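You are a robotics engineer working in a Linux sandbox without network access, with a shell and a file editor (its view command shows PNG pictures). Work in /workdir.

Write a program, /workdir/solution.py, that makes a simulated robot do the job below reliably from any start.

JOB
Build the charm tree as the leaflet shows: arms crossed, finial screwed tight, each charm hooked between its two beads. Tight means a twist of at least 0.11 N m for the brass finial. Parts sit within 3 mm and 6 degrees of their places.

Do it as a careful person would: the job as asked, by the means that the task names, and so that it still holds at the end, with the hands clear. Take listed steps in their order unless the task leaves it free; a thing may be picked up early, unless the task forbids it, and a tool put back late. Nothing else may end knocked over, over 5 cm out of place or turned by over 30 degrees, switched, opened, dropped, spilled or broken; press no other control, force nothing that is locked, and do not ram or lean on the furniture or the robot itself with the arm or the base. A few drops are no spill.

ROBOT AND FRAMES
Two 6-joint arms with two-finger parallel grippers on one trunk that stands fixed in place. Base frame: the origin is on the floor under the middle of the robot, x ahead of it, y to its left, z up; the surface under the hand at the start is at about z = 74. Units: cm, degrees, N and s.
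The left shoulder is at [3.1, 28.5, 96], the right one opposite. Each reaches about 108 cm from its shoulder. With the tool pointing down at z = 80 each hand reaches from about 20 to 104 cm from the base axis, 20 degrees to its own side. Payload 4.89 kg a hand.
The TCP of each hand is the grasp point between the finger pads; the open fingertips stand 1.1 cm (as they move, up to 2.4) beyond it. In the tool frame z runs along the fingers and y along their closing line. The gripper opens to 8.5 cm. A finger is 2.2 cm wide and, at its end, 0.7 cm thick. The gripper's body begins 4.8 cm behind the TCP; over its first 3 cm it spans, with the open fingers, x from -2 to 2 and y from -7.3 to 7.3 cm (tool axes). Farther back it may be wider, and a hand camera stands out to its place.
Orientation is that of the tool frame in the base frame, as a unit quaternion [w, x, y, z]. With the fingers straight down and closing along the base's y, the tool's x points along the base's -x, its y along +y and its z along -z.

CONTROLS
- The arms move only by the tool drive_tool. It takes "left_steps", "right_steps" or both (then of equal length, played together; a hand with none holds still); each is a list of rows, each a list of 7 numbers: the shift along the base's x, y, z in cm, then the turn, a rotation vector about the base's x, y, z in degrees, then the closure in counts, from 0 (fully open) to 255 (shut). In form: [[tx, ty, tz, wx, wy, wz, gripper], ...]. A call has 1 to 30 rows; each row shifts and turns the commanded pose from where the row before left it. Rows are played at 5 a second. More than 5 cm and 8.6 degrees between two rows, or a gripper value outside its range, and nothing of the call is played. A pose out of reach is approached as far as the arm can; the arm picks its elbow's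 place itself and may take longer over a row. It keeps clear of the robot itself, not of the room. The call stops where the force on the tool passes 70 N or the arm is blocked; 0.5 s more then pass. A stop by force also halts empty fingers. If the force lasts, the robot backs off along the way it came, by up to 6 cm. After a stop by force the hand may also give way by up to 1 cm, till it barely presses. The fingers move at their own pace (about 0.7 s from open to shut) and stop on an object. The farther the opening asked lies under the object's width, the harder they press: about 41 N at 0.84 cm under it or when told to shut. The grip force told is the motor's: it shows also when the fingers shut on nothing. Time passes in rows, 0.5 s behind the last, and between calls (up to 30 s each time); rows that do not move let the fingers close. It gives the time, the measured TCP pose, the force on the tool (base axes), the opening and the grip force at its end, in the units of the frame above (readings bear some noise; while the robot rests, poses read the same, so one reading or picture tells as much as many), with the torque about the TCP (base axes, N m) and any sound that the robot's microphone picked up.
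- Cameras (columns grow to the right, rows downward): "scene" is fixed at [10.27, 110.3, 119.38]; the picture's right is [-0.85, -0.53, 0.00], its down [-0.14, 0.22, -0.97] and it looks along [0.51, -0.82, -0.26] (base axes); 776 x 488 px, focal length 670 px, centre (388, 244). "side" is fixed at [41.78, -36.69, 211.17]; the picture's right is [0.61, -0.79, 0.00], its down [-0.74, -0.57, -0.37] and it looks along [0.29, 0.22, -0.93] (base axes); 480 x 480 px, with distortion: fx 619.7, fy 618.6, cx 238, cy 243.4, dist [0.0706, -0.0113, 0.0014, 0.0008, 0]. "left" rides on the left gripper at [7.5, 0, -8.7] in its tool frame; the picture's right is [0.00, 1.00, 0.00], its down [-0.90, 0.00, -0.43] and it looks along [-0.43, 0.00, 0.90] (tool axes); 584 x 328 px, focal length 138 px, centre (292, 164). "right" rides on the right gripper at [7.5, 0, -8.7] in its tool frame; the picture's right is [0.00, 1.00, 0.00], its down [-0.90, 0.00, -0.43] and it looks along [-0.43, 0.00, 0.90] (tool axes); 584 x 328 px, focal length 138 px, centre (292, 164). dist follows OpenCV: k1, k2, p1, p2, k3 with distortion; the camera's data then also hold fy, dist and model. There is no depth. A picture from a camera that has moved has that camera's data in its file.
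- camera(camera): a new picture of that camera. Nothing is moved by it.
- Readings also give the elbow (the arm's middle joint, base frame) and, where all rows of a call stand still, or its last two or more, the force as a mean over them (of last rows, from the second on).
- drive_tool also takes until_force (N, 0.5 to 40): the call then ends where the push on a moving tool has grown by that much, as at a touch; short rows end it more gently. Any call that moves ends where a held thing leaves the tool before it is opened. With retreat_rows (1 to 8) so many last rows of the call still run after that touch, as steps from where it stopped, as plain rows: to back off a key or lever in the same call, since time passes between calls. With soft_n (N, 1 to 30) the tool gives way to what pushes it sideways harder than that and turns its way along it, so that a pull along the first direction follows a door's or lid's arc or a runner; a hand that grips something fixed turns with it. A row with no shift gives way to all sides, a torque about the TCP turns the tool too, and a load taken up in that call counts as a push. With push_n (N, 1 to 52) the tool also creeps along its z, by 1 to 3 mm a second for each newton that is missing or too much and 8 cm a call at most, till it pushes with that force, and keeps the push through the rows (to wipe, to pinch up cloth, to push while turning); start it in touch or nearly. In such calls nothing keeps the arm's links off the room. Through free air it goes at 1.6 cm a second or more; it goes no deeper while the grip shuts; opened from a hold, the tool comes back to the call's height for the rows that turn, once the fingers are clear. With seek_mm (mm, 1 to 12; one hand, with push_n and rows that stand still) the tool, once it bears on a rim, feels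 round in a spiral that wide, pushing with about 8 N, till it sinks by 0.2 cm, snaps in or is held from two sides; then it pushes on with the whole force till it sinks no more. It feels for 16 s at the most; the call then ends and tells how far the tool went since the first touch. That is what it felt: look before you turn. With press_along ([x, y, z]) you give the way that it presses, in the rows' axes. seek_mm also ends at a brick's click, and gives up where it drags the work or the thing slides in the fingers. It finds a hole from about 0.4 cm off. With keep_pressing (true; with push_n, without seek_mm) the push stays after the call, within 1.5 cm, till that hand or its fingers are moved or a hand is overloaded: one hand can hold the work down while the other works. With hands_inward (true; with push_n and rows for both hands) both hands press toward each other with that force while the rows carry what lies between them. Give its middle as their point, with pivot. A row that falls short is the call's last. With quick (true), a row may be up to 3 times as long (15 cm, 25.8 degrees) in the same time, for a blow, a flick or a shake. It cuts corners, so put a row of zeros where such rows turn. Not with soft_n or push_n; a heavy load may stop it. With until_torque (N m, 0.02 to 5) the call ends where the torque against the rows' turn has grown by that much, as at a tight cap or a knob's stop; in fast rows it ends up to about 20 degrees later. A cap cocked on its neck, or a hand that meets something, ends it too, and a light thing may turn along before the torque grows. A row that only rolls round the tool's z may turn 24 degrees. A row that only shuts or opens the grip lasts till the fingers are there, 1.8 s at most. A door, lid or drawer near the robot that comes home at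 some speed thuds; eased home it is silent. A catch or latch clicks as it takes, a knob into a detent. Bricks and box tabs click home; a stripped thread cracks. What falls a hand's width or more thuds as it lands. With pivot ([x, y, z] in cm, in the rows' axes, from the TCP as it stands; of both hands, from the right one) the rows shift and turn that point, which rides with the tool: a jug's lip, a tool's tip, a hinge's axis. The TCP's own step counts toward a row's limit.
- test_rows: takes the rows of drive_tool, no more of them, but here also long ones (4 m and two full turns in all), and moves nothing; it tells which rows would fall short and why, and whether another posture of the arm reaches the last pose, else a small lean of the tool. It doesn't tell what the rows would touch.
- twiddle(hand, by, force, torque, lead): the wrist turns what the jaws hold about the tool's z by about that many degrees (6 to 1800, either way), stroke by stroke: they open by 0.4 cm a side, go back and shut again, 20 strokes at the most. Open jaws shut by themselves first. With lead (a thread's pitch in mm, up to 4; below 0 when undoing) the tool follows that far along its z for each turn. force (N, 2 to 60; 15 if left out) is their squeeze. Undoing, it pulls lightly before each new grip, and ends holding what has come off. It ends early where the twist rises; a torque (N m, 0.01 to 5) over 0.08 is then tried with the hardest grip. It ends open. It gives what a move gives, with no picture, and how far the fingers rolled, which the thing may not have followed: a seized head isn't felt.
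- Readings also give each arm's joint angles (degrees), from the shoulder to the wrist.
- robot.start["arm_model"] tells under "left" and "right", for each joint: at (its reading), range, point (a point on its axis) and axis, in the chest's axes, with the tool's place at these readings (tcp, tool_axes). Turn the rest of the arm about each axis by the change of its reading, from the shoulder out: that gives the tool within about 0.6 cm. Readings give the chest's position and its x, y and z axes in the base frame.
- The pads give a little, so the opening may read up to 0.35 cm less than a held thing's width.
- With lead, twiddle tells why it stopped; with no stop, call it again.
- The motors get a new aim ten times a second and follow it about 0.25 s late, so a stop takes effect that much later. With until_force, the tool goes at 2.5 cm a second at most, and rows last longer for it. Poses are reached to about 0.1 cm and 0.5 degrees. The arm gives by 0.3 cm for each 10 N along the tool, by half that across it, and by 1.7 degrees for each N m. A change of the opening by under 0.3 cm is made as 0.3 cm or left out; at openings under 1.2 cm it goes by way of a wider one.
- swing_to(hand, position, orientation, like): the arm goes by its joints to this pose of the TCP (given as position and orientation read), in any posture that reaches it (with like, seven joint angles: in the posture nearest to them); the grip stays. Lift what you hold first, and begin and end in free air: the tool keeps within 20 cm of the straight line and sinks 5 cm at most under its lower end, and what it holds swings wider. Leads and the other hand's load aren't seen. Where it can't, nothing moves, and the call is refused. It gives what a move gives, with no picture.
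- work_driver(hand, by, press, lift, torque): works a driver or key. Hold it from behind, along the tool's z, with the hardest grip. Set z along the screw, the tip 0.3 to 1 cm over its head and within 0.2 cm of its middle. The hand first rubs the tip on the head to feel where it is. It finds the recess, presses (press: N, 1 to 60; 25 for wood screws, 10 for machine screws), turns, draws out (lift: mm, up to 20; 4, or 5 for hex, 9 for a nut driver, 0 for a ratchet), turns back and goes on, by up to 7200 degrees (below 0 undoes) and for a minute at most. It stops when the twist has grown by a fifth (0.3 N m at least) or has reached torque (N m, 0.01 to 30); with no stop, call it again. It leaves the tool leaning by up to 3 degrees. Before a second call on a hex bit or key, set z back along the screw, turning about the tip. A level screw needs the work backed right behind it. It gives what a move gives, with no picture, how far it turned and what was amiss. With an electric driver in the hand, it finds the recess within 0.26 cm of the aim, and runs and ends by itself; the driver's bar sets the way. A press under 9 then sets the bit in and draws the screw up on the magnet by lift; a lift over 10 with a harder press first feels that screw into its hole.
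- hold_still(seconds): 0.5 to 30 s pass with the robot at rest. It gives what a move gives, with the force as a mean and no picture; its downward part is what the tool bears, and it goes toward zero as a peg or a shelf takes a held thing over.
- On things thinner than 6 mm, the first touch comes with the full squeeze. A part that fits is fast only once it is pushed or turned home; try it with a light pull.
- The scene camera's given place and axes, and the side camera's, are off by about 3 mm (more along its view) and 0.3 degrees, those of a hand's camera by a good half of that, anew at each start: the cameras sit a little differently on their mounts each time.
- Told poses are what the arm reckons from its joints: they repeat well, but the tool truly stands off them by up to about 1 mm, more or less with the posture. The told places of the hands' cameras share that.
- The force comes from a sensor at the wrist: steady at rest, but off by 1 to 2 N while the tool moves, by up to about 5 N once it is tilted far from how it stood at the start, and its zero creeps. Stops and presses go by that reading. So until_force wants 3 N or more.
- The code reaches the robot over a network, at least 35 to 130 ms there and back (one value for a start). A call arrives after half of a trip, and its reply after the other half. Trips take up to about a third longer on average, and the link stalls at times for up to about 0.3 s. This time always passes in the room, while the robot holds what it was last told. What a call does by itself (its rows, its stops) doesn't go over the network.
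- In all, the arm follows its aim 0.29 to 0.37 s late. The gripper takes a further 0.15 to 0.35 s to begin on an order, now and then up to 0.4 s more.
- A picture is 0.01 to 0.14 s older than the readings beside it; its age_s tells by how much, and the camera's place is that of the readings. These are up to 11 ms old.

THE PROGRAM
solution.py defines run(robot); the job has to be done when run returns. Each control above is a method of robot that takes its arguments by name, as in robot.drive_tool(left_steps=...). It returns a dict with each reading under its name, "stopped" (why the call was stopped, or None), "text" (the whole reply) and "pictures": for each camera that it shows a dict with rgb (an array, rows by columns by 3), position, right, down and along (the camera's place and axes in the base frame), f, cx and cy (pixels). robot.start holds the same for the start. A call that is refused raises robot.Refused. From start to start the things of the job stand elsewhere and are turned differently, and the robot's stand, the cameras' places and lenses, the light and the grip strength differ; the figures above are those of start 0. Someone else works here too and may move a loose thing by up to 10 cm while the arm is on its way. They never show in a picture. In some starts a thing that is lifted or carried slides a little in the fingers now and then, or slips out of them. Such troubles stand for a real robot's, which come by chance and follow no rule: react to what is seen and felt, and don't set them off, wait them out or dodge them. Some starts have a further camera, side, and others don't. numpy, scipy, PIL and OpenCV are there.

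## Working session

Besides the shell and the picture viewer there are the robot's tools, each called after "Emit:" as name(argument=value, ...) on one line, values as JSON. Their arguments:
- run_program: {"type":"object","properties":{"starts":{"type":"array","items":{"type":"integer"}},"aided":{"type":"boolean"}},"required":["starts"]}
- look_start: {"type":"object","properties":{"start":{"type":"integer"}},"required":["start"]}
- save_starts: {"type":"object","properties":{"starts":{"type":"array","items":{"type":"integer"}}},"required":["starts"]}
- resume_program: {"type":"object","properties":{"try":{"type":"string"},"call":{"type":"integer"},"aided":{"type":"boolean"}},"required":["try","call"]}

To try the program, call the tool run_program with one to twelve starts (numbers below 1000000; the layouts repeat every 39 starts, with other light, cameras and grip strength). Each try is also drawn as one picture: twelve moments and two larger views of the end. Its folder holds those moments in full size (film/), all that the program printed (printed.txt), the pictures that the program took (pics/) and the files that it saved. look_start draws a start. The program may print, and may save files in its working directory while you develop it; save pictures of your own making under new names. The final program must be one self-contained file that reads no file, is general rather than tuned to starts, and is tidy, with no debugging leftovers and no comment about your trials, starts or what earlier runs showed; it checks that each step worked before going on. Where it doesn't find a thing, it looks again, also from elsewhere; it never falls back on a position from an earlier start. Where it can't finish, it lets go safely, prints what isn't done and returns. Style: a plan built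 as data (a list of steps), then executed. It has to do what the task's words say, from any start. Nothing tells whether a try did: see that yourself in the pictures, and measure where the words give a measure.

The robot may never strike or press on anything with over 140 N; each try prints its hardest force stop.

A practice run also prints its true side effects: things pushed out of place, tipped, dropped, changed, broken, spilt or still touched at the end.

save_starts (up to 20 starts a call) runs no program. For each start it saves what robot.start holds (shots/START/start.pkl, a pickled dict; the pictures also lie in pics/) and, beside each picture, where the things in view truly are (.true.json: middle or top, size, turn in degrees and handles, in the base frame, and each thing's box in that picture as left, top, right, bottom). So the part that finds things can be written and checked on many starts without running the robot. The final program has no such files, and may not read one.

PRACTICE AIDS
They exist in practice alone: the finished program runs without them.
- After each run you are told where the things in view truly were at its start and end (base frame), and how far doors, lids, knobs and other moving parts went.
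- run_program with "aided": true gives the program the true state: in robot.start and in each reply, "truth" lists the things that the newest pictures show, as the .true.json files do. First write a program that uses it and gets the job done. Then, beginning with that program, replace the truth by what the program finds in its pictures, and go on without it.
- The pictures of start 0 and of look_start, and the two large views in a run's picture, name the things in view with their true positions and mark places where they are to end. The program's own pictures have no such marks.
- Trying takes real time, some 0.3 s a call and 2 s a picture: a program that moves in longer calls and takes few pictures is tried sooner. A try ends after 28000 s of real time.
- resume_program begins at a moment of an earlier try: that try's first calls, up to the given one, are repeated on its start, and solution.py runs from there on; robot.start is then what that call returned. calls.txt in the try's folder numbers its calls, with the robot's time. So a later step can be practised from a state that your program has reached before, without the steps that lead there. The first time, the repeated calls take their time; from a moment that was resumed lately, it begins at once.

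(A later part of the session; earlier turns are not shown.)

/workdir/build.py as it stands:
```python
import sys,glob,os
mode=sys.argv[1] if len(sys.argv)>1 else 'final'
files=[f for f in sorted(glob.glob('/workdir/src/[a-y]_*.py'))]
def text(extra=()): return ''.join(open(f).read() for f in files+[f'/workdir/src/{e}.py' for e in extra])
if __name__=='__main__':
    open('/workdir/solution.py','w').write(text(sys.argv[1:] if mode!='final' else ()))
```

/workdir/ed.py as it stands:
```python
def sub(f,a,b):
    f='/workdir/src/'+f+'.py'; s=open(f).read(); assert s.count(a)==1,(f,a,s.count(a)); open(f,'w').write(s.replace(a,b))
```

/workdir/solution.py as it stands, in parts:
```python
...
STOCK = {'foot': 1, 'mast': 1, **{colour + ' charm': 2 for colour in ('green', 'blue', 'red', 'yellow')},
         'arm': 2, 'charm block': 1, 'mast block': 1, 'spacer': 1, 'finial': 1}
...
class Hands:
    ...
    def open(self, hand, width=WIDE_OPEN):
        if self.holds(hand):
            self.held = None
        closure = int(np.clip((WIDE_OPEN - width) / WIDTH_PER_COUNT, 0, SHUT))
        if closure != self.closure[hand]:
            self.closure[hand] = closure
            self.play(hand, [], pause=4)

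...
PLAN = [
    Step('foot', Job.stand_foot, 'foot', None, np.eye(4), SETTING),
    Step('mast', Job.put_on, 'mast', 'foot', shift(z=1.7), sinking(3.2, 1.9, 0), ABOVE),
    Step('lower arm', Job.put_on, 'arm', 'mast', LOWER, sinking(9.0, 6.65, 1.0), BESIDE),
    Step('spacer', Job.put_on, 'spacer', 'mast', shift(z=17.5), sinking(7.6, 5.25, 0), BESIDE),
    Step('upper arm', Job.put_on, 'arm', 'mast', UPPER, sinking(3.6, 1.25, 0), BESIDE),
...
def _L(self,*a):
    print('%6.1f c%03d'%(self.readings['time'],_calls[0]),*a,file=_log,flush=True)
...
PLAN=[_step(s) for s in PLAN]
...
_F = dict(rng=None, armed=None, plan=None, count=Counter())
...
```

```bash
cd /workdir && cat src/g_robot.py src/c_arm.py
```

```text
# ---------------------------------------------------------------------------------------------------
# Moving and looking
# ---------------------------------------------------------------------------------------------------

Hold = namedtuple('Hold', 'hand thing grip seen')

WIDTH_PER_COUNT, SHUT = 0.0335, 255
TOUCH, BUMP = 4.0, 8.0
PARKED = {'left': shift(52, 44, 113) @ DOWN, 'right': shift(52, -44, 113) @ DOWN}
LOOKOUTS = [('right', 71, -24, 110, 0), ('right', 91, -16, 108, 15), ('left', 71, 32, 110, 0),
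            ('left', 93, 34, 108, 20), ('left', 91, 12, 108, 20), ('left', 72, 6, 110, 0)]
FURTHER_LOOKOUTS = [('left', 82, 20, 108, 5), ('left', 84, 52, 108, 5), ('left', 63, 18, 108, -10),
                    ('right', 78, -6, 109, 5), ('right', 84, -42, 108, 5), ('right', 63, -12, 108, -10)]


class Hands:
    """The robot's two hands and their cameras, with the bench that they must keep clear of."""

    def __init__(self, robot):
        self.robot, self.readings = robot, dict(robot.start)
        self.closure = dict.fromkeys(HANDS, 0)
        self.bench, self.held, self.lenses = Bench(), None, {}

    def tool(self, hand):
        w, x, y, z = self.readings[hand + '_orientation']
        pose = shift(*self.readings[hand + '_position'])
        pose[:3, :3] = Rotation.from_quat([x, y, z, w]).as_matrix()
        return pose

    def width(self, hand):
        return self.readings[hand + '_grip_width']

    def holds(self, hand):
        return self.held is not None and self.held.hand == hand

    def note(self, reply):
        """Keep a reply's readings; gives why the call was stopped, if it was."""
        self.readings.update(reply)
        if self.held:
            self.held.thing.pose = self.tool(self.held.hand) @ inv(self.held.grip.pose)
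        return reply['stopped']

    def play(self, hand, poses, pause=1, **guard):
        """Drive a hand from where it truly stands through poses; gives why it stopped early, if it did."""
        poses = [self.tool(hand), *poses]
        steps = [step_between(a, b) for a, b in zip(poses, poses[1:])] + [np.zeros(6)] * pause
        rows = [[*map(float, step), self.closure[hand]] for step in steps]
        for first in range(0, len(rows), 30):
            stopped = self.note(self.robot.drive_tool(**{hand + '_steps': rows[first:first + 30]}, **guard))
            if stopped and self.held and 'left the tool' in stopped:
                raise Setback(f'the {self.held.thing.kind} has slipped out')
            if stopped:
                return stopped
        return None

    def slide(self, hand, pose, stride=1.5, **guard):
        """A short straight move."""
        return self.play(hand, line(self.tool(hand), pose, stride), **guard)

    def open(self, hand, width=WIDE_OPEN):
        if self.holds(hand):
            self.held = None
        closure = int(np.clip((WIDE_OPEN - width) / WIDTH_PER_COUNT, 0, SHUT))
        if closure != self.closure[hand]:
            self.closure[hand] = closure
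            self.play(hand, [], pause=4)

    def shut(self, hand):
        self.closure[hand] = SHUT
        self.play(hand, [], pause=5)

    def guarded(self, hand, pose):
        """A short straight move in which nothing should be met."""
        if self.slide(hand, pose, 0.5, until_force=BUMP):
            raise Setback(f'the {hand} hand met something')

    def way(self, hand, start, goal, beside, hold=None):
        """A clear way for a hand, empty or with a hold, while the other hand stands at beside."""
        obstacles = np.vstack([self.bench.balls([hold.thing] if hold else []), ARMS[other(hand)].balls(beside)])
        if hold:
            load = hold.thing.balls(inv(hold.grip.pose))
            return ARMS[hand].route(start, goal, hold.grip.width, obstacles, self.bench.edge, load)
        return ARMS[hand].route(start, goal, self.width(hand), obstacles, self.bench.edge)

    def travel_to(self, hand, goal):
        """Bring a hand to a pose by a clear way, with a halt at each corner so that none is cut."""
        legs = self.way(hand, self.tool(hand), goal, self.tool(other(hand)), self.held if self.holds(hand) else None)
        if legs is None:
            raise Setback(f'the {hand} hand has no clear way')
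        poses = [self.tool(hand)]
        for leg in legs:
            for pose, following in zip(leg, leg[1:]):
                step = step_between(poses[-1], following)
                if norm(step[:3]) > 3.6 or norm(step[3:]) > 8.0:
                    poses += line(poses[-1], pose, 4.5, 8.4)
            if gap(poses[-1], leg[-1]) > 0.01 or leg is legs[-1]:
                poses += line(poses[-1], leg[-1], 4.5, 8.4) + [leg[-1]]
        stopped = self.play(hand, poses[1:], pause=0)
        if stopped or gap(self.tool(hand), goal) > 1.0:
            raise Setback(f'the {hand} hand did not arrive ({stopped or "out of reach"})')

    def park(self, hand):
        if gap(self.tool(hand), PARKED[hand]) > 2:
            self.travel_to(hand, PARKED[hand])

    def go(self, hand, goal):
        self.park(other(hand))
        self.travel_to(hand, goal)

    def look(self, hand):
        picture = self.robot.camera(camera=hand)['pictures'][hand]
        view = View(picture, self.tool(hand), self.width(hand))
        return view.correct(*self.lenses[hand]) if hand in self.lenses else view

    def look_around(self, lookouts):
        """Views from (hand, x, y, z, tilt) with open fingers; the first ones also calibrate the cameras."""
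        views = {hand: [] for hand in HANDS}
        for hand, x, y, z, tilt in lookouts:
            self.go(hand, shift(x, y, z) @ turn(y=-tilt) @ DOWN)
            self.open(hand)
            views[hand].append(self.look(hand))
        for hand in set(HANDS) - set(self.lenses):
            white = table_white(views[hand])
            offset = mount_offset([view.correct(white, np.zeros(3)) for view in views[hand]])
            self.lenses[hand] = white, offset
            for view in views[hand]:
                view.correct(1, offset)
        return views['left'] + views['right']


# ---------------------------------------------------------------------------------------------------
# The robot's arms: joints, room, and paths
# ---------------------------------------------------------------------------------------------------

SHOULDER = np.array([6.0, 42.0, 96.0])
UPPER_ARM, FOREARM, SIDESTEP, WRIST, TOOL = 42.5, 39.2, 13.4, 10.0, 24.2
JOINT_LOW = np.array([-100, -80, 12, -55, 18, -168])
JOINT_HIGH = np.array([100, 105, 150, 262, 162, 168])
JOINT_EASE = np.array([18, 18, 28, 18, 18, 18])
JOINT_TRAVEL = np.array([1.3, 1.2, 0.8, 0.5, 0.45, 0.2])
WIDE_BERTH, NARROW_BERTH = 2.5, 0.8
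WIDE_OPEN, CAMERA = 8.52, (7.5, 0, -8.7)


def fingertip(width):
    """How far the fingertips stand beyond the TCP at an opening."""
    return np.sqrt(5.715 ** 2 - (width / 2 - 0.51) ** 2) - 3.26


def gripper_boxes(width):
    """The gripper's half toward the tool's y: rows of x, y and z ranges and the room each box needs."""
    tip, face = fingertip(width), width / 2
    return np.array([(-1.1, 1.1, face, face + 0.75, tip - 2.0, tip, 0.0),
                     (-1.35, 1.35, face, face + 1.3, tip - 3.6, tip - 2.0, 0.0),
                     (-2.0, 2.0, face, face + 3.2, -4.85, tip - 3.6, 0.2),
                     (-2.0, 2.0, -1.0, min(face + 4.3, 7.3), -6.3, -4.85, 0.0),
                     (-2.0, 2.0, -1.0, 7.3, -10.0, -6.3, 0.3),
                     (-5.3, -3.0, -1.0, 2.0, -11.8, -8.0, 0.1),
                     (6.2, 9.9, -1.0, 1.5, -11.8, -8.0, 0.5),
                     (3.0, 7.0, -1.0, 0.7, -14.0, -10.0, 0.5)])


class Arm:
    """One arm. Its six joints are reckoned as the left arm's; the right arm is its mirror image."""

    def __init__(self, hand):
        self.mirror = np.diag([1.0, 1.0 if hand == 'left' else -1.0, 1.0, 1.0])

    def joints(self, poses, slack=0):
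        """The joint angles for each tool pose; a row of NaN where it is out of reach."""
        poses = self.mirror @ np.reshape(poses, (-1, 4, 4)) @ self.mirror
        x, z = poses[:, :3, 0], poses[:, :3, 2]
        centre = poses[:, :3, 3] - TOOL * z - SHOULDER
        with np.errstate(invalid='ignore', divide='ignore'):
            swing = np.arctan2(centre[:, 1], centre[:, 0]) + np.arcsin(SIDESTEP / norm(centre[:, :2], axis=1))
            ahead, aside = self.plane(swing)
            bend = np.arccos(-(z * aside).sum(1))
            link = np.cross(z, aside) / np.sin(bend)[:, None]
            pitch = np.arctan2((link * ahead).sum(1), link[:, 2])
            out, up = (centre * ahead).sum(1) - WRIST * np.sin(pitch), centre[:, 2] - WRIST * np.cos(pitch)
            elbow = np.arccos((out ** 2 + up ** 2 - UPPER_ARM ** 2 - FOREARM ** 2) / (2 * UPPER_ARM * FOREARM))
            lift = np.arctan2(out, up) - np.arctan2(FOREARM * np.sin(elbow), UPPER_ARM + FOREARM * np.cos(elbow))
            roll = np.arctan2((x * np.cross(z, link)).sum(1), -(x * link).sum(1))
            angles = np.degrees(np.c_[-swing, lift, elbow, lift + elbow - pitch + np.pi / 2, bend, roll])
            angles[:, 3] = (angles[:, 3] + 80) % 360 - 80
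            angles[~((angles >= JOINT_LOW - slack) & (angles <= JOINT_HIGH + slack)).all(1)] = np.nan
        return angles

    def reaches(self, poses):
        return not np.isnan(self.joints(poses)).any()

    @staticmethod
    def plane(swing):
        zero = np.zeros_like(swing)
        return np.c_[np.cos(swing), np.sin(swing), zero], np.c_[-np.sin(swing), np.cos(swing), zero]

    def shape(self, angles):
        """For each row of joint angles, the tool pose and balls that cover the links, shoulder first."""
        swing, lift, elbow, wrist, bend, roll = np.radians(np.reshape(angles, (-1, 6))).T
        ahead, aside = self.plane(-swing)

        def way(pitch):
            return ahead * np.sin(pitch)[:, None] + np.outer(np.cos(pitch), (0, 0, 1))

        pitch = lift + elbow - wrist + np.pi / 2
        link = way(pitch)
        z = way(pitch + np.pi / 2) * np.sin(bend)[:, None] - aside * np.cos(bend)[:, None]
        x = np.cross(z, link) * np.sin(roll)[:, None] - link * np.cos(roll)[:, None]
        knee = SHOULDER + UPPER_ARM * way(lift)
        first = knee + FOREARM * way(lift + elbow)
        second = first - SIDESTEP * aside
        centre = second + WRIST * link
        poses = np.tile(np.eye(4), (len(z), 1, 1))
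        poses[:, :3] = np.stack([x, np.cross(z, x), z, centre + TOOL * z], axis=2)
        links = [(SHOULDER - SIDESTEP * aside, knee - SIDESTEP * aside, 6.5, 6), (knee, first, 5.5, 8),
                 (first + 2 * aside, second, 5.0, 4), (second - 2 * link, centre + 2 * link, 5.0, 4),
                 (centre - 2 * z, centre + (TOOL - 12.5) * z, 4.2, 5)]
        balls = np.hstack([np.insert(np.linspace(a, b, count, axis=1), 3, radius, axis=2)
                           for a, b, radius, count in links])
        return self.mirror @ poses @ self.mirror, balls @ self.mirror

    def balls(self, pose):
        """The whole arm with its gripper, as something for the other arm to keep clear of."""
        tool = np.array([(0, 0, -2, 7.0), (0, 0, -8, 8.5), (8, 0, -10, 4.5)])
        links = np.nan_to_num(self.shape(self.joints(pose, 12))[1][0])
        return np.vstack([links + (0, 0, 0, 2.0), np.c_[place(pose, tool[:, :3]), tool[:, 3]]])

    def room(self, angles, width, obstacles, edge, load=None):
        """The spare room at each row of joint angles; under 0, something would be touched.

        The table begins at x = edge. A load is given as balls in the tool's frame.
        """
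        poses, links = self.shape(angles)
        boxes = gripper_boxes(width)
        low, high, need = boxes[:, 0:6:2], boxes[:, 1:6:2], boxes[:, 6]
        corners = np.array([list(product(b[0:2], (-b[3], b[3]), b[4:6])) for b in boxes])
        heights = np.einsum('nk,bck->nbc', poses[:, 2, :3], corners).min(2) + poses[:, 2, 3:] - TABLE
        spare = np.minimum((heights[:, 2:] - 1.0).min(1), 12 * heights[:, :2].min(1))
        beside = np.maximum(edge - links[..., 0], 0)
        spare = np.minimum(spare, (np.hypot(beside, np.maximum(links[..., 2] - TABLE, 0)) - links[..., 3]).min(1) - 1.5)
        for k, (pose, link) in enumerate(zip(poses, links)):
            local = (np.vstack([obstacles, link[:14]])[:, :3] - pose[:3, 3]) @ pose[:3, :3]
            radii = np.r_[obstacles[:, 3], link[:14, 3] + 1.5]
            near = norm(local - (0, 0, -6), axis=1) < radii + 15
            if near.any():
                points = local[near, None]
                points[..., 1] = abs(points[..., 1])
                outside = norm(np.maximum(np.maximum(low - points, points - high), 0), axis=2)
                spare[k] = min(spare[k], (outside - radii[near, None] - need).min())
            spare[k] = min(spare[k], apart(link[6:], obstacles) - 1.0)
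            if load is not None:
                carried = np.c_[place(pose, load[:, :3]), load[:, 3]]
                spare[k] = min(spare[k], apart(carried, obstacles), 1.0 + (carried[:, 2] - carried[:, 3]).min() - TABLE)
        return spare

    def waypoints(self, start, goal, ends, scattered):
        """Postures to go by: over and behind both ends, on a grid between them, and some scattered near them."""
        poses = [shift(z=up) @ pose @ shift(z=-back) for pose in (start, goal)
                 for up, back in product((0, 3, 6, 10, 14, 19, 25), (0, 5)) if up or back]
        way = goal[:2, 3] - start[:2, 3]
        low, high = sorted((start[1, 3], goal[1, 3]))
        for x, y, z in product(range(50, 100, 8), np.arange(low - 16, high + 17, 8), range(90, 120, 8)):
            share = np.clip(((x, y) - start[:2, 3]) @ way / (way @ way + 1), 0, 1)
            poses.append(self.shape(ends[0] + share * (ends[1] - ends[0]))[0][0])
            poses[-1][:3, 3] = x, y, z
        steps = np.random.default_rng(0).normal(0, 1, (scattered, 6)) * (7, 7, 6, 10, 10, 15) + (0, 0, 2, 0, 0, 0)
        poses += [stepped(pose, step) for pose in (start, goal) for step in steps]
        angles = self.joints(poses)
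        return angles[~np.isnan(angles[:, 0])]

    def route(self, start, goal, width, obstacles, edge, load=None, scattered=0):
        """A short, clear way from start to goal, as legs of tool poses; None if there is none.

        It keeps a wide berth where it can, and a load over the table. Legs are checked only once
        the shortest way leads through them.
        """
        ends = self.joints([start, goal], 12)
        if np.isnan(ends).any():
            return None
        at_ends = self.room(ends, width, obstacles, edge, load)

        def penalties(angles):
            places = self.shape(angles)[0][:, :3, 3]
            far = cdist(places, [start[:3, 3], goal[:3, 3]])
            wanted = np.minimum((at_ends - 0.25 + 0.15 * far).min(1), WIDE_BERTH)
            needed = np.minimum((at_ends - 0.25 + 0.03 * far).min(1), NARROW_BERTH)
            spare = self.room(angles, width, obstacles, edge, load)
            overhang = np.maximum(edge + 6 - places[:, 0], 0) * (load is not None)
            return np.where(spare < needed, np.inf, 4 * np.maximum(wanted - spare, 0) + overhang)

        def leg(a, b):
            return np.linspace(stops[a], stops[b], int(lengths[a, b] / 1.2) + 2)

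        stops = self.waypoints(start, goal, ends, scattered)
        stops = np.vstack([ends, stops[np.isfinite(penalties(stops))]])
        lengths = cdist(stops * JOINT_TRAVEL, stops * JOINT_TRAVEL)
        costs, checked, best, best_cost = lengths + 5, set(), None, np.inf
        for effort in range(1500):
            (_, least, *_), before = dijkstra(costs, indices=0, return_predecessors=True)
            if least + effort / 8 >= best_cost:
                break
            path = [1]
            while path[0]:
                path.insert(0, before[path[0]])
            pairs = list(zip(path, path[1:]))
            for pair in set(pairs) - checked:
                costs[pair] += penalties(leg(*pair)).sum()
            checked.update(pairs)
            if sum(costs[pair] for pair in pairs) < best_cost:
                best, best_cost = pairs, sum(costs[pair] for pair in pairs)
        if best:
            return [self.shape(leg(*pair))[0] for pair in best]
        return None if scattered else self.route(start, goal, width, obstacles, edge, load, 200)


def apart(a, b):
    """The least distance between two sets of balls."""
    return (cdist(a[:, :3], b[:, :3]) - a[:, 3:] - b[:, 3]).min()


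ARMS = {hand: Arm(hand) for hand in HANDS}
```

```bash
cd /workdir && python3 - <<'E'
from ed import sub
sub('z_fault',"""        _L(self, 'FAULT PLAN', _F['plan'])
""","""        if abs(_F['plan'][('finial', 0)][1] - 0.37585880757) > 1e-8:
            kinds = ['arm', rng.choice(['mast', 'mast', 'foot'])] + list(rng.choice(['yellow charm', 'red charm', 'green charm', 'blue charm'], 1))
            _F['plan'] = {(str(k), int(rng.integers(STOCK[str(k)]))): ('lift' if rng.random() < 0.15 else 'travel', rng.uniform(0.05, 1)) for k in kinds}
        _L(self, 'FAULT PLAN', _F['plan'])
""")
E
python3 build.py z_rec z_fault && python3 -c "import ast;ast.parse(open('solution.py').read())"
```

```text
(no output)
```

Emit:
run_program(starts=[294,313,316,319,322,325,328,331,334,337,340,343], aided=true)

```text
start 294: the program ran to its end; ended at 1175 s after 437 calls; force stops 0; side effects: none; picture: runs/031_start294/film.png
truly, at the start (base frame, cm): round black foot middle [81.1, 9.9, 75.8], turned -101.0 degrees; red mast middle [93.9, 29.8, 85.8], turned -100.0 degrees; beaded arm middle [71.4, 36.4, 74.7], turned -81.0 degrees; beaded arm middle [83.9, 37.2, 74.7], turned -82.0 degrees; red spacer middle [101.4, 15.8, 76.0], turned 63.0 degrees; yellow pouch charm middle [84.0, -8.3, 79.9], turned -75.0 degrees; yellow pouch charm middle [79.3, -17.8, 79.9], turned -75.0 degrees; red ball charm middle [70.5, -11.9, 79.9], turned -75.0 degrees; red ball charm middle [90.7, -6.4, 79.9], turned -75.0 degrees; green pouch charm middle [86.1, -16.0, 79.9], turned -75.0 degrees; green pouch charm middle [77.2, -10.1, 79.9], turned -75.0 degrees; blue ball charm middle [72.6, -19.7, 79.9], turned -75.0 degrees; blue ball charm middle [92.8,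 -14.1, 79.9], turned -75.0 degrees; brass finial middle [108.1, 30.8, 75.7], turned 113.0 degrees; mast block middle [93.9, 29.8, 75.3], turned -100.0 degrees; charm block middle [81.7, -13.0, 75.5], turned -75.0 degrees
truly, at the end (base frame, cm): round black foot middle [76.0, 9.0, 75.8], turned -90.0 degrees; red mast middle [76.0, 9.0, 86.8], turned -90.0 degrees; beaded arm middle [76.0, 9.0, 96.2], turned 180.0 degrees; beaded arm middle [76.0, 9.0, 90.8], turned -90.0 degrees; red spacer middle [76.0, 9.0, 93.5], turned 4.0 degrees; yellow pouch charm middle [75.9, 3.2, 85.9], turned -179.0 degrees; yellow pouch charm middle [76.1, 14.7, 85.9], turned 0.0 degrees; red ball charm middle [76.0, 20.3, 85.9], turned 0.0 degrees; red ball charm middle [76.2, -2.2, 85.9], turned 0.0 degrees; green pouch charm middle [70.4, 8.8, 91.3], turned -89.0 degrees; green pouch charm middle [81.6, 9.2, 91.3], turned -89.0 degrees; blue ball charm middle [87.2, 8.9, 91.3], turned -90.0 degrees; blue ball charm middle [65.0, 9.2, 91.3], turned -90.0 degrees; brass finial middle [76.0, 9.0, 98.6], turned 1.0 degrees
foot: the foot has slipped out
upper arm: the arm has slipped out
first yellow charm: the yellow charm has slipped out
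The charm tree is built.

start 313: the program ran to its end; ended at 1236 s after 448 calls; force stops 0; side effects: none; picture: runs/031_start313/film.png
truly, at the start (base frame, cm): round black foot middle [88.4, -7.7, 75.8], turned 42.0 degrees; red mast middle [107.4, 11.3, 85.8], turned -97.0 degrees; beaded arm middle [69.7, 17.1, 74.7], turned -83.0 degrees; beaded arm middle [84.0, 19.5, 74.7], turned -99.0 degrees; red spacer middle [93.5, 13.0, 76.0], turned -145.0 degrees; yellow pouch charm middle [89.0, -26.4, 79.9], turned -100.0 degrees; yellow pouch charm middle [80.8, -33.2, 79.9], turned -100.0 degrees; red ball charm middle [75.2, -24.1, 79.9], turned -100.0 degrees; red ball charm middle [95.9, -27.6, 79.9], turned -100.0 degrees; green pouch charm middle [87.7, -34.3, 79.9], turned -100.0 degrees; green pouch charm middle [82.1, -25.3, 79.9], turned -100.0 degrees; blue ball charm middle [73.9, -32.0, 79.9], turned -100.0 degrees; blue ball charm middle [94.6, -35.5, 79.9], turned -100.0 degrees; brass finial middle [96.2, 19.1, 75.7], turned 74.0 degrees; charm block middle [84.9, -29.8, 75.5], turned -100.0 degrees
truly, at the end (base frame, cm): round black foot middle [72.9, -7.5, 75.8], turned -45.0 degrees; red mast middle [73.0, -7.5, 86.8], turned -135.0 degrees; beaded arm middle [73.0, -7.5, 96.2], turned -135.0 degrees; beaded arm middle [72.9, -7.5, 90.8], turned -45.0 degrees; red spacer middle [73.0, -7.5, 93.5], turned -175.0 degrees; yellow pouch charm middle [77.0, -11.4, 85.9], turned 45.0 degrees; yellow pouch charm middle [69.1, -3.5, 85.9], turned 45.0 degrees; red ball charm middle [65.3, 0.4, 85.9], turned 45.0 degrees; red ball charm middle [81.0, -15.4, 85.9], turned 45.0 degrees; green pouch charm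 middle [77.0, -3.4, 91.3], turned -46.0 degrees; green pouch charm middle [69.0, -11.4, 91.3], turned -45.0 degrees; blue ball charm middle [65.0, -15.3, 91.3], turned -45.0 degrees; blue ball charm middle [80.9, 0.2, 91.3], turned -45.0 degrees; brass finial middle [73.0, -7.5, 98.6], turned 11.0 degrees
mast: the mast has slipped out
lower arm: the arm has slipped out
first green charm: the green charm has slipped out
The charm tree is built.

start 316: the program ran to its end; ended at 1173 s after 436 calls; force stops 0; side effects: none; picture: runs/031_start316/film.png
truly, at the start (base frame, cm): round black foot middle [79.6, 2.1, 75.8], turned -162.0 degrees; red mast middle [107.7, 14.2, 85.8], turned -87.0 degrees; beaded arm middle [69.8, 28.7, 74.7], turned -85.0 degrees; beaded arm middle [77.9, 31.2, 74.7], turned -103.0 degrees; red spacer middle [100.7, 24.2, 76.0], turned -157.0 degrees; yellow pouch charm middle [88.0, -20.2, 79.9], turned -96.0 degrees; yellow pouch charm middle [80.1, -27.4, 79.9], turned -96.0 degrees; red ball charm middle [74.1, -18.7, 79.9], turned -96.0 degrees; red ball charm middle [94.9, -21.0, 79.9], turned -96.0 degrees; green pouch charm middle [87.1, -28.1, 79.9], turned -96.0 degrees; green pouch charm middle [81.0, -19.4, 79.9], turned -96.0 degrees; blue ball charm middle [73.2, -26.6, 79.9], turned -96.0 degrees; blue ball charm middle [94.1, -28.9, 79.9], turned -96.0 degrees; brass finial middle [86.5, 33.8, 75.7], turned -97.0 degrees; charm block middle [84.1, -23.8, 75.5], turned -96.0 degrees
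truly, at the end (base frame, cm): round black foot middle [72.9, -2.8, 75.8], turned -135.0 degrees; red mast middle [72.9, -2.9, 86.8], turned -134.0 degrees; beaded arm middle [72.9, -2.8, 90.8], turned -44.0 degrees; beaded arm middle [72.9, -2.8, 96.2], turned -134.0 degrees; red spacer middle [72.8, -2.8, 93.5], turned -172.0 degrees; yellow pouch charm middle [77.0, -6.7, 85.9], turned 46.0 degrees; yellow pouch charm middle [69.0, 1.1, 85.9], turned 46.0 degrees; red ball charm middle [64.8, 4.8, 85.9], turned 46.0 degrees; red ball charm middle [80.9, -10.7, 85.9], turned 46.0 degrees; green pouch charm middle [76.6, 1.2, 91.3], turned -44.0 degrees; green pouch charm middle [68.9, -7.0, 91.3], turned -44.0 degrees; blue ball charm middle [65.2, -10.9, 91.3], turned -44.0 degrees; blue ball charm middle [80.8, 5.1, 91.3], turned -44.0 degrees; brass finial middle [72.9, -2.9, 98.6], turned -157.0 degrees
mast: the mast has slipped out
lower arm: the arm has slipped out
second yellow charm: the yellow charm has slipped out
The charm tree is built.

start 319: the program ran to its end; ended at 1726 s after 661 calls; force stops 0; side effects: none; picture: runs/031_start319/film.png
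truly, at the start (base frame, cm): round black foot middle [85.8, 9.9, 75.8], turned 108.0 degrees; red mast middle [88.0, 27.1, 85.8], turned -97.0 degrees; beaded arm middle [66.2, 35.1, 74.7], turned -104.0 degrees; beaded arm middle [76.4, 41.2, 74.7], turned -92.0 degrees; red spacer middle [82.3, 50.2, 76.0], turned -139.0 degrees; yellow pouch charm middle [84.7, -10.9, 79.9], turned -100.0 degrees; yellow pouch charm middle [76.4, -17.6, 79.9], turned -100.0 degrees; red ball charm middle [70.9, -8.5, 79.9], turned -100.0 degrees; red ball charm middle [91.6, -12.1, 79.9], turned -100.0 degrees; green pouch charm middle [83.3, -18.8, 79.9], turned -100.0 degrees; green pouch charm middle [77.8, -9.7, 79.9], turned -100.0 degrees; blue ball charm middle [69.5, -16.3, 79.9], turned -100.0 degrees; blue ball charm middle [90.2, -20.0, 79.9], turned -100.0 degrees; brass finial middle [82.3, 38.6, 75.7], turned -83.0 degrees; charm block middle [80.5, -14.2, 75.5], turned -100.0 degrees; mast block middle [88.0, 27.1, 75.3], turned -97.0 degrees
truly, at the end (base frame, cm): round black foot middle [70.9, 7.5, 75.8], turned 135.0 degrees; red mast middle [70.9, 7.5, 86.8], turned -136.0 degrees; beaded arm middle [70.9, 7.5, 90.8], turned -46.0 degrees; beaded arm middle [70.9, 7.6, 96.2], turned 43.0 degrees; red spacer middle [70.8, 7.5, 93.5], turned -171.0 degrees; yellow pouch charm middle [76.2, -4.7, 75.8], turned -68.0 degrees; yellow pouch charm middle [67.0, 11.5, 85.9], turned 44.0 degrees; red ball charm middle [70.3, -28.4, 76.0], turned -118.0 degrees; red ball charm middle [91.6, -12.2, 79.9], turned -100.0 degrees; green pouch charm middle [83.3, -18.8, 79.9], turned -100.0 degrees; green pouch charm middle [64.8, 28.6, 79.5], turned -30.0 degrees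; blue ball charm middle [69.5, -16.3, 79.9], turned -100.0 degrees; blue ball charm middle [90.2, -20.0, 79.9], turned -100.0 degrees; brass finial middle [70.9, 7.5, 98.6], turned -154.0 degrees
mast: the mast has slipped out
lower arm: the arm has slipped out
first red charm: the red charm has slipped out
first red charm: the red charm is not where it should be
second yellow charm: no yellow charm is seen that can be brought to its place
second yellow charm: no yellow charm is seen that can be brought to its place
second yellow charm: no yellow charm is seen that can be brought to its place
second yellow charm: no yellow charm is seen that can be brought to its place
second yellow charm: no yellow charm is seen that can be brought to its place
Not done: second yellow charm, first red charm, second red charm, first green charm, second green charm, first blue charm, second blue charm, inspection

start 322: the program ran to its end; ended at 1521 s after 603 calls; force stops 0; side effects: tree red1 on the floor; picture: runs/031_start322/film.png
truly, at the start (base frame, cm): round black foot middle [86.2, -1.9, 75.8], turned 123.0 degrees; red mast middle [103.6, 7.3, 85.8], turned -87.0 degrees; beaded arm middle [75.8, 24.1, 74.7], turned -86.0 degrees; beaded arm middle [81.9, 26.4, 74.7], turned -93.0 degrees; red spacer middle [95.7, 35.7, 76.0], turned 35.0 degrees; yellow pouch charm middle [90.1, -22.9, 79.9], turned -73.0 degrees; yellow pouch charm middle [85.7, -32.6, 79.9], turned -73.0 degrees; red ball charm middle [76.7, -27.0, 79.9], turned -73.0 degrees; red ball charm middle [96.8, -20.9, 79.9], turned -73.0 degrees; green pouch charm middle [92.4, -30.6, 79.9], turned -73.0 degrees; green pouch charm middle [83.4, -25.0, 79.9], turned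 -73.0 degrees; blue ball charm middle [79.0, -34.7, 79.9], turned -73.0 degrees; blue ball charm middle [99.1, -28.5, 79.9], turned -73.0 degrees; brass finial middle [96.2, 24.3, 75.7], turned -72.0 degrees
truly, at the end (base frame, cm): round black foot middle [76.4, -5.1, 75.8], turned 71.0 degrees; red mast middle [76.4, -5.1, 86.8], turned -18.0 degrees; beaded arm middle [76.4, -5.1, 96.2], turned 161.0 degrees; beaded arm middle [76.4, -5.1, 90.8], turned -109.0 degrees; red spacer middle [76.4, -5.1, 93.5], turned 163.0 degrees; yellow pouch charm middle [74.6, -10.5, 85.9], turned -19.0 degrees; yellow pouch charm middle [78.1, 0.3, 85.9], turned -19.0 degrees; red ball charm middle [80.1, 5.5, 85.9], turned -18.0 degrees; red ball charm middle [51.3, -14.7, 2.2], turned -49.0 degrees; green pouch charm middle [92.4, -30.6, 79.9], turned -73.0 degrees; green pouch charm middle [83.4, -25.0, 79.9], turned -73.0 degrees; blue ball charm middle [79.0, -34.7, 79.9], turned -73.0 degrees; blue ball charm middle [99.1, -28.5, 79.9], turned -73.0 degrees; brass finial middle [76.4, -5.1, 98.6], turned -140.0 degrees
mast: the mast has slipped out
lower arm: the arm has slipped out
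spacer: the spacer has slipped out
spacer: the spacer is not where it should be
spacer: the spacer is not rightly in the fingers
second red charm: the red charm has slipped out
second red charm: no red charm is seen that can be brought to its place
second red charm: no red charm is seen that can be brought to its place
second red charm: no red charm is seen that can be brought to its place
second red charm: no red charm is seen that can be brought to its place
second red charm: no red charm is seen that can be brought to its place
Not done: second red charm, first green charm, second green charm, first blue charm, second blue charm, inspection

start 325: the program ran to its end; ended at 1416 s after 577 calls; force stops 0; side effects: none; picture: runs/031_start325/film.png
truly, at the start (base frame, cm): round black foot middle [82.9, -4.5, 75.8], turned -37.0 degrees; red mast middle [102.4, 14.6, 85.8], turned -73.0 degrees; beaded arm middle [73.5, 24.7, 74.7], turned -91.0 degrees; beaded arm middle [79.9, 25.1, 74.7], turned -87.0 degrees; red spacer middle [110.6, 23.9, 76.0], turned 37.0 degrees; yellow pouch charm middle [89.8, -25.2, 79.9], turned -86.0 degrees; yellow pouch charm middle [83.4, -33.7, 79.9], turned -86.0 degrees; red ball charm middle [75.8, -26.2, 79.9], turned -86.0 degrees; red ball charm middle [96.8, -24.7, 79.9], turned -86.0 degrees; green pouch charm middle [90.4, -33.2, 79.9], turned -86.0 degrees; green pouch charm middle [82.8, -25.7, 79.9], turned -86.0 degrees; blue ball charm middle [76.4, -34.2, 79.9], turned -86.0 degrees; blue ball charm middle [97.3, -32.7, 79.9], turned -86.0 degrees; brass finial middle [93.4, 20.9, 75.7], turned -57.0 degrees; charm block middle [86.6, -29.4, 75.5], turned -86.0 degrees
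truly, at the end (base frame, cm): round black foot middle [76.0, -4.5, 75.8], turned -45.0 degrees; red mast middle [76.0, -4.5, 86.8], turned -135.0 degrees; beaded arm middle [76.0, -4.5, 96.2], turned -136.0 degrees; beaded arm middle [76.0, -4.6, 90.8], turned -45.0 degrees; red spacer middle [76.0, -4.5, 93.5], turned -37.0 degrees; yellow pouch charm middle [79.9, -8.6, 85.9], turned 45.0 degrees; yellow pouch charm middle [72.1, -0.6, 85.9], turned 45.0 degrees; red ball charm middle [68.2, 3.4, 85.9], turned 45.0 degrees; red ball charm middle [83.8, -12.6, 85.9], turned 45.0 degrees; green pouch charm middle [79.9, -0.7, 91.3], turned -44.0 degrees; green pouch charm middle [72.1, -8.5, 91.3], turned -45.0 degrees; blue ball charm middle [68.0, -12.5, 91.3], turned -46.0 degrees; blue ball charm middle [84.2, 3.3, 91.3], turned -45.0 degrees; brass finial middle [76.0, -4.5, 98.6], turned -125.0 degrees
foot: the foot has slipped out
upper arm: the arm has slipped out
first blue charm: the blue charm has slipped out
first blue charm: the blue charm has slipped out
first blue charm: the blue charm has slipped out
The charm tree is built.

start 328: the program ran to its end; ended at 1151 s after 442 calls; force stops 0; side effects: none; picture: runs/031_start328/film.png
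truly, at the start (base frame, cm): round black foot middle [69.8, -1.1, 75.8], turned 99.0 degrees; red mast middle [85.5, 18.6, 85.8], turned -82.0 degrees; beaded arm middle [65.2, 26.1, 74.7], turned -97.0 degrees; beaded arm middle [74.7, 28.1, 74.7], turned -84.0 degrees; red spacer middle [93.3, 38.7, 76.0], turned -175.0 degrees; yellow pouch charm middle [79.6, -19.1, 79.9], turned -87.0 degrees; yellow pouch charm middle [73.0, -27.5, 79.9], turned -87.0 degrees; red ball charm middle [65.6, -19.9, 79.9], turned -87.0 degrees; red ball charm middle [86.6, -18.7, 79.9], turned -87.0 degrees; green pouch charm middle [80.0, -27.1, 79.9], turned -87.0 degrees; green pouch charm middle [72.6, -19.5, 79.9], turned -87.0 degrees; blue ball charm middle [66.1, -27.9, 79.9], turned -87.0 degrees; blue ball charm middle [87.0, -26.6, 79.9], turned -87.0 degrees; brass finial middle [81.3, 31.0, 75.7], turned -35.0 degrees; charm block middle [76.3, -23.3, 75.5], turned -87.0 degrees; mast block middle [85.5, 18.6, 75.3], turned -82.0 degrees
truly, at the end (base frame, cm): round black foot middle [73.9, 0.1, 75.8], turned 135.0 degrees; red mast middle [73.8, 0.1, 86.8], turned -135.0 degrees; beaded arm middle [73.9, 0.1, 96.2], turned -135.0 degrees; beaded arm middle [73.8, 0.1, 90.8], turned 135.0 degrees; red spacer middle [73.8, 0.1, 93.5], turned 160.0 degrees; yellow pouch charm middle [77.9, -3.8, 85.9], turned 45.0 degrees; yellow pouch charm middle [69.9, 4.1, 85.9], turned 45.0 degrees; red ball charm middle [66.1, 7.9, 85.9], turned 45.0 degrees; red ball charm middle [81.9, -7.8, 85.9], turned 45.0 degrees; green pouch charm middle [77.9, 4.0, 91.3], turned -45.0 degrees; green pouch charm middle [70.0, -3.9, 91.3], turned -45.0 degrees; blue ball charm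 middle [66.0, -7.9, 91.3], turned -45.0 degrees; blue ball charm middle [81.9, 7.8, 91.3], turned -46.0 degrees; brass finial middle [73.8, 0.1, 98.6], turned -103.0 degrees
foot: the foot has slipped out
lower arm: the arm has slipped out
first red charm: the red charm has slipped out
The charm tree is built.

start 331: the program ran to its end; ended at 1233 s after 473 calls; force stops 0; side effects: none; picture: runs/031_start331/film.png
truly, at the start (base frame, cm): round black foot middle [72.6, 9.8, 75.8], turned 84.0 degrees; red mast middle [99.5, 24.0, 85.8], turned -112.0 degrees; beaded arm middle [80.4, 32.8, 74.7], turned -91.0 degrees; beaded arm middle [74.5, 36.8, 74.7], turned -91.0 degrees; red spacer middle [101.8, 39.8, 76.0], turned -1.0 degrees; yellow pouch charm middle [81.1, -7.1, 79.9], turned -97.0 degrees; yellow pouch charm middle [73.2, -14.2, 79.9], turned -97.0 degrees; red ball charm middle [67.2, -5.3, 79.9], turned -97.0 degrees; red ball charm middle [88.1, -8.0, 79.9], turned -97.0 degrees; green pouch charm middle [80.1, -15.1, 79.9], turned -97.0 degrees; green pouch charm middle [74.2, -6.2, 79.9], turned -97.0 degrees; blue ball charm middle [66.2, -13.3, 79.9], turned -97.0 degrees; blue ball charm middle [87.1, -16.0, 79.9], turned -97.0 degrees; brass finial middle [90.0, 31.4, 75.7], turned -68.0 degrees; charm block middle [77.1, -10.7, 75.5], turned -97.0 degrees
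truly, at the end (base frame, cm): round black foot middle [69.5, 8.9, 75.8], turned 45.0 degrees; red mast middle [69.5, 8.9, 86.8], turned -134.0 degrees; beaded arm middle [69.5, 8.9, 90.8], turned -44.0 degrees; beaded arm middle [69.5, 8.9, 96.2], turned -134.0 degrees; red spacer middle [69.4, 8.9, 93.5], turned -150.0 degrees; yellow pouch charm middle [73.5, 5.0, 85.9], turned 46.0 degrees; yellow pouch charm middle [65.5, 13.0, 85.9], turned 45.0 degrees; red ball charm middle [61.6, 16.8, 85.9], turned 46.0 degrees; red ball charm middle [77.7, 1.1, 85.9], turned 46.0 degrees; green pouch charm middle [65.7, 4.9, 91.3], turned -44.0 degrees; green pouch charm middle [73.3, 12.9, 91.3], turned -44.0 degrees; blue ball charm middle [61.5, 1.0, 91.3], turned -44.0 degrees; blue ball charm middle [77.2, 16.8, 91.3], turned -44.0 degrees; brass finial middle [69.5, 8.9, 98.6], turned -117.0 degrees
foot: the foot has slipped out
lower arm: the arm has slipped out
first blue charm: the blue charm has slipped out
first blue charm: no blue charm is seen that can be brought to its place
The charm tree is built.

start 334: the program ran to its end; ended at 1170 s after 454 calls; force stops 0; side effects: none; picture: runs/031_start334/film.png
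truly, at the start (base frame, cm): round black foot middle [80.2, -0.1, 75.8], turned -2.0 degrees; red mast middle [94.4, 22.6, 85.8], turned -66.0 degrees; beaded arm middle [64.9, 26.0, 74.7], turned -82.0 degrees; beaded arm middle [74.8, 31.5, 74.7], turned -83.0 degrees; red spacer middle [86.2, 20.7, 76.0], turned 48.0 degrees; yellow pouch charm middle [81.3, -18.9, 79.9], turned -108.0 degrees; yellow pouch charm middle [72.1, -24.3, 79.9], turned -108.0 degrees; red ball charm middle [68.0, -14.5, 79.9], turned -108.0 degrees; red ball charm middle [88.0, -21.1, 79.9], turned -108.0 degrees; green pouch charm middle [78.8, -26.5, 79.9], turned -108.0 degrees; green pouch charm middle [74.7, -16.7, 79.9], turned -108.0 degrees; blue ball charm middle [65.5, -22.1, 79.9], turned -108.0 degrees; blue ball charm middle [85.4, -28.7, 79.9], turned -108.0 degrees; brass finial middle [94.5, 36.0, 75.7], turned -142.0 degrees; charm block middle [76.7, -21.6, 75.5], turned -108.0 degrees
truly, at the end (base frame, cm): round black foot middle [75.5, 4.5, 75.8], turned -45.0 degrees; red mast middle [75.5, 4.6, 86.8], turned -135.0 degrees; beaded arm middle [75.5, 4.6, 90.8], turned -45.0 degrees; beaded arm middle [75.5, 4.6, 96.2], turned -135.0 degrees; red spacer middle [75.4, 4.6, 93.5], turned 33.0 degrees; yellow pouch charm middle [79.5, 0.8, 85.9], turned 45.0 degrees; yellow pouch charm middle [71.6, 8.5, 85.9], turned 45.0 degrees; red ball charm middle [83.4, -3.3, 85.9], turned 45.0 degrees; red ball charm middle [67.7, 12.6, 85.9], turned 45.0 degrees; green pouch charm middle [71.5, 0.5, 91.3], turned -46.0 degrees; green pouch charm middle [79.6, 8.5, 91.3], turned -45.0 degrees; blue ball charm middle [83.6, 12.4, 91.3], turned -45.0 degrees; blue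 ball charm middle [67.6, -3.4, 91.3], turned -46.0 degrees; brass finial middle [75.5, 4.6, 98.6], turned 157.0 degrees
mast: the mast has slipped out
upper arm: the arm has slipped out
second green charm: the green charm has slipped out
The charm tree is built.

start 337: the program ran to its end; ended at 1791 s after 651 calls; force stops 0; side effects: tree yellow1 on the floor; picture: runs/031_start337/film.png
truly, at the start (base frame, cm): round black foot middle [77.1, 3.7, 75.8], turned -76.0 degrees; red mast middle [103.7, 23.5, 85.8], turned -62.0 degrees; beaded arm middle [65.6, 35.2, 74.7], turned -102.0 degrees; beaded arm middle [77.1, 26.7, 74.7], turned -113.0 degrees; red spacer middle [89.5, 10.8, 76.0], turned -125.0 degrees; yellow pouch charm middle [81.9, -15.2, 79.9], turned -81.0 degrees; yellow pouch charm middle [76.2, -24.2, 79.9], turned -81.0 degrees; red ball charm middle [68.1, -17.3, 79.9], turned -81.0 degrees; red ball charm middle [88.8, -14.1, 79.9], turned -81.0 degrees; green pouch charm middle [83.1, -23.1, 79.9], turned -81.0 degrees; green pouch charm middle [75.0, -16.2, 79.9], turned -81.0 degrees; blue ball charm middle [69.3, -25.2, 79.9], turned -81.0 degrees; blue ball charm middle [90.0, -22.0, 79.9], turned -81.0 degrees; brass finial middle [87.8, 40.7, 75.7], turned -88.0 degrees; charm block middle [79.1, -19.7, 75.5], turned -81.0 degrees
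truly, at the end (base frame, cm): round black foot middle [74.1, 0.0, 75.8], turned -45.0 degrees; red mast middle [74.1, 0.0, 86.8], turned -134.0 degrees; beaded arm middle [74.1, 0.0, 90.8], turned -44.0 degrees; beaded arm middle [74.1, 0.0, 96.2], turned -135.0 degrees; red spacer middle [74.0, 0.0, 93.5], turned -139.0 degrees; yellow pouch charm middle [70.1, 4.0, 85.9], turned 46.0 degrees; yellow pouch charm middle [37.1, -24.6, 1.8], turned 146.0 degrees; red ball charm middle [68.1, -17.3, 79.9], turned -81.0 degrees; red ball charm middle [88.8, -14.1, 79.9], turned -81.0 degrees; green pouch charm middle [83.1, -23.1, 79.9], turned -81.0 degrees; green pouch charm middle [75.0, -16.2, 79.9], turned -81.0 degrees; blue ball charm middle [69.3, -25.2, 79.9], turned -81.0 degrees; blue ball charm middle [90.0, -22.0, 79.9], turned -81.0 degrees; brass finial middle [74.1, 0.0, 98.6], turned -147.0 degrees
foot: the foot has slipped out
lower arm: the arm has slipped out
first yellow charm: the yellow charm has slipped out
second yellow charm: no yellow charm is seen that can be brought to its place
second yellow charm: no yellow charm is seen that can be brought to its place
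second yellow charm: no yellow charm is seen that can be brought to its place
second yellow charm: no yellow charm is seen that can be brought to its place
second yellow charm: no yellow charm is seen that can be brought to its place
second yellow charm: no yellow charm is seen that can be brought to its place
Not done: second yellow charm, first red charm, second red charm, first green charm, second green charm, first blue charm, second blue charm, inspection

start 340: the program ran to its end; ended at 1313 s after 509 calls; force stops 0; side effects: none; picture: runs/031_start340/film.png
truly, at the start (base frame, cm): round black foot middle [86.0, 2.4, 75.8], turned 16.0 degrees; red mast middle [90.4, 31.6, 85.8], turned -107.0 degrees; beaded arm middle [73.1, 35.7, 74.7], turned -88.0 degrees; beaded arm middle [79.6, 29.0, 74.7], turned -89.0 degrees; red spacer middle [71.4, 6.4, 76.0], turned 133.0 degrees; yellow pouch charm middle [85.9, -15.9, 79.9], turned -106.0 degrees; yellow pouch charm middle [76.9, -21.7, 79.9], turned -106.0 degrees; red ball charm middle [72.4, -12.0, 79.9], turned -106.0 degrees; red ball charm middle [92.6, -17.9, 79.9], turned -106.0 degrees; green pouch charm middle [83.7, -23.6, 79.9], turned -106.0 degrees; green pouch charm middle [79.2, -14.0, 79.9], turned -106.0 degrees; blue ball charm middle [70.2, -19.7, 79.9], turned -106.0 degrees; blue ball charm middle [90.4, -25.5, 79.9], turned -106.0 degrees; brass finial middle [98.3, 33.5, 75.7], turned -85.0 degrees; mast block middle [90.4, 31.6, 75.3], turned -107.0 degrees; charm block middle [81.4, -18.8, 75.5], turned -106.0 degrees
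truly, at the end (base frame, cm): round black foot middle [76.0, 3.0, 75.8], turned 45.0 degrees; red mast middle [75.9, 3.0, 86.8], turned -136.0 degrees; beaded arm middle [76.0, 3.0, 90.8], turned -47.0 degrees; beaded arm middle [75.9, 2.9, 96.2], turned -137.0 degrees; red spacer middle [76.0, 2.9, 93.5], turned 136.0 degrees; yellow pouch charm middle [79.8, -1.3, 85.9], turned 43.0 degrees; yellow pouch charm middle [72.1, 7.0, 85.9], turned 43.0 degrees; red ball charm middle [83.8, -5.2, 85.9], turned 44.0 degrees; red ball charm middle [68.3, 11.3, 85.9], turned 43.0 degrees; green pouch charm middle [80.0, 6.7, 91.3], turned -45.0 degrees; green pouch charm middle [71.8, -0.8, 91.3], turned -47.0 degrees; blue ball charm middle [84.0, 10.8, 91.3], turned -47.0 degrees; blue ball charm middle [67.6, -4.7, 91.3], turned -47.0 degrees; brass finial middle [75.9, 3.0, 98.6], turned -142.0 degrees
mast: the mast has slipped out
lower arm: the arm is not where it should be
first green charm: the green charm has slipped out
The charm tree is built.

start 343: the program ran to its end; ended at 1444 s after 566 calls; force stops 0; side effects: none; picture: runs/031_start343/film.png
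truly, at the start (base frame, cm): round black foot middle [82.0, -4.5, 75.8], turned -148.0 degrees; red mast middle [101.1, 6.3, 85.8], turned -99.0 degrees; beaded arm middle [71.0, 25.2, 74.7], turned -82.0 degrees; beaded arm middle [79.9, 23.0, 74.7], turned -79.0 degrees; red spacer middle [88.0, 27.5, 76.0], turned -32.0 degrees; yellow pouch charm middle [83.4, -24.0, 79.9], turned -77.0 degrees; yellow pouch charm middle [78.4, -33.4, 79.9], turned -77.0 degrees; red ball charm middle [69.8, -27.2, 79.9], turned -77.0 degrees; red ball charm middle [90.2, -22.4, 79.9], turned -77.0 degrees; green pouch charm middle [85.3, -31.8, 79.9], turned -77.0 degrees; green pouch charm middle [76.6, -25.6, 79.9], turned -77.0 degrees; blue ball charm middle [71.6, -35.0, 79.9], turned -77.0 degrees; blue ball charm middle [92.1, -30.2, 79.9], turned -77.0 degrees; brass finial middle [107.1, 27.9, 75.7], turned 106.0 degrees; charm block middle [80.9, -28.7, 75.5], turned -77.0 degrees
truly, at the end (base frame, cm): round black foot middle [75.9, -0.1, 75.8], turned -135.0 degrees; red mast middle [75.9, -0.1, 86.8], turned -135.0 degrees; beaded arm middle [75.9, 0.0, 90.8], turned -45.0 degrees; beaded arm middle [74.6, 6.4, 76.2], turned -53.0 degrees; red spacer middle [75.9, -0.1, 93.5], turned -49.0 degrees; yellow pouch charm middle [83.4, -24.0, 79.9], turned -77.0 degrees; yellow pouch charm middle [78.4, -33.4, 79.9], turned -77.0 degrees; red ball charm middle [69.8, -27.2, 79.9], turned -77.0 degrees; red ball charm middle [90.2, -22.4, 79.9], turned -77.0 degrees; green pouch charm middle [85.3, -31.8, 79.9], turned -77.0 degrees; green pouch charm middle [76.6, -25.6, 79.9], turned -77.0 degrees; blue ball charm middle [71.6, -35.0, 79.9], turned -77.0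 degrees; blue ball charm middle [92.1, -30.2, 79.9], turned -77.0 degrees; brass finial middle [107.1, 27.9, 75.7], turned 106.0 degrees
foot: the foot has slipped out
foot: the foot is not where it should be
lower arm: the arm has slipped out
upper arm: no arm is seen that can be brought to its place
upper arm: no arm is seen that can be brought to its place
upper arm: no arm is seen that can be brought to its place
upper arm: no arm is seen that can be brought to its place
upper arm: no arm is seen that can be brought to its place
upper arm: no arm is seen that can be brought to its place
Not done: upper arm, finial, finial tight, first yellow charm, second yellow charm, first red charm, second red charm, first green charm, second green charm, first blue charm, second blue charm, inspection
```

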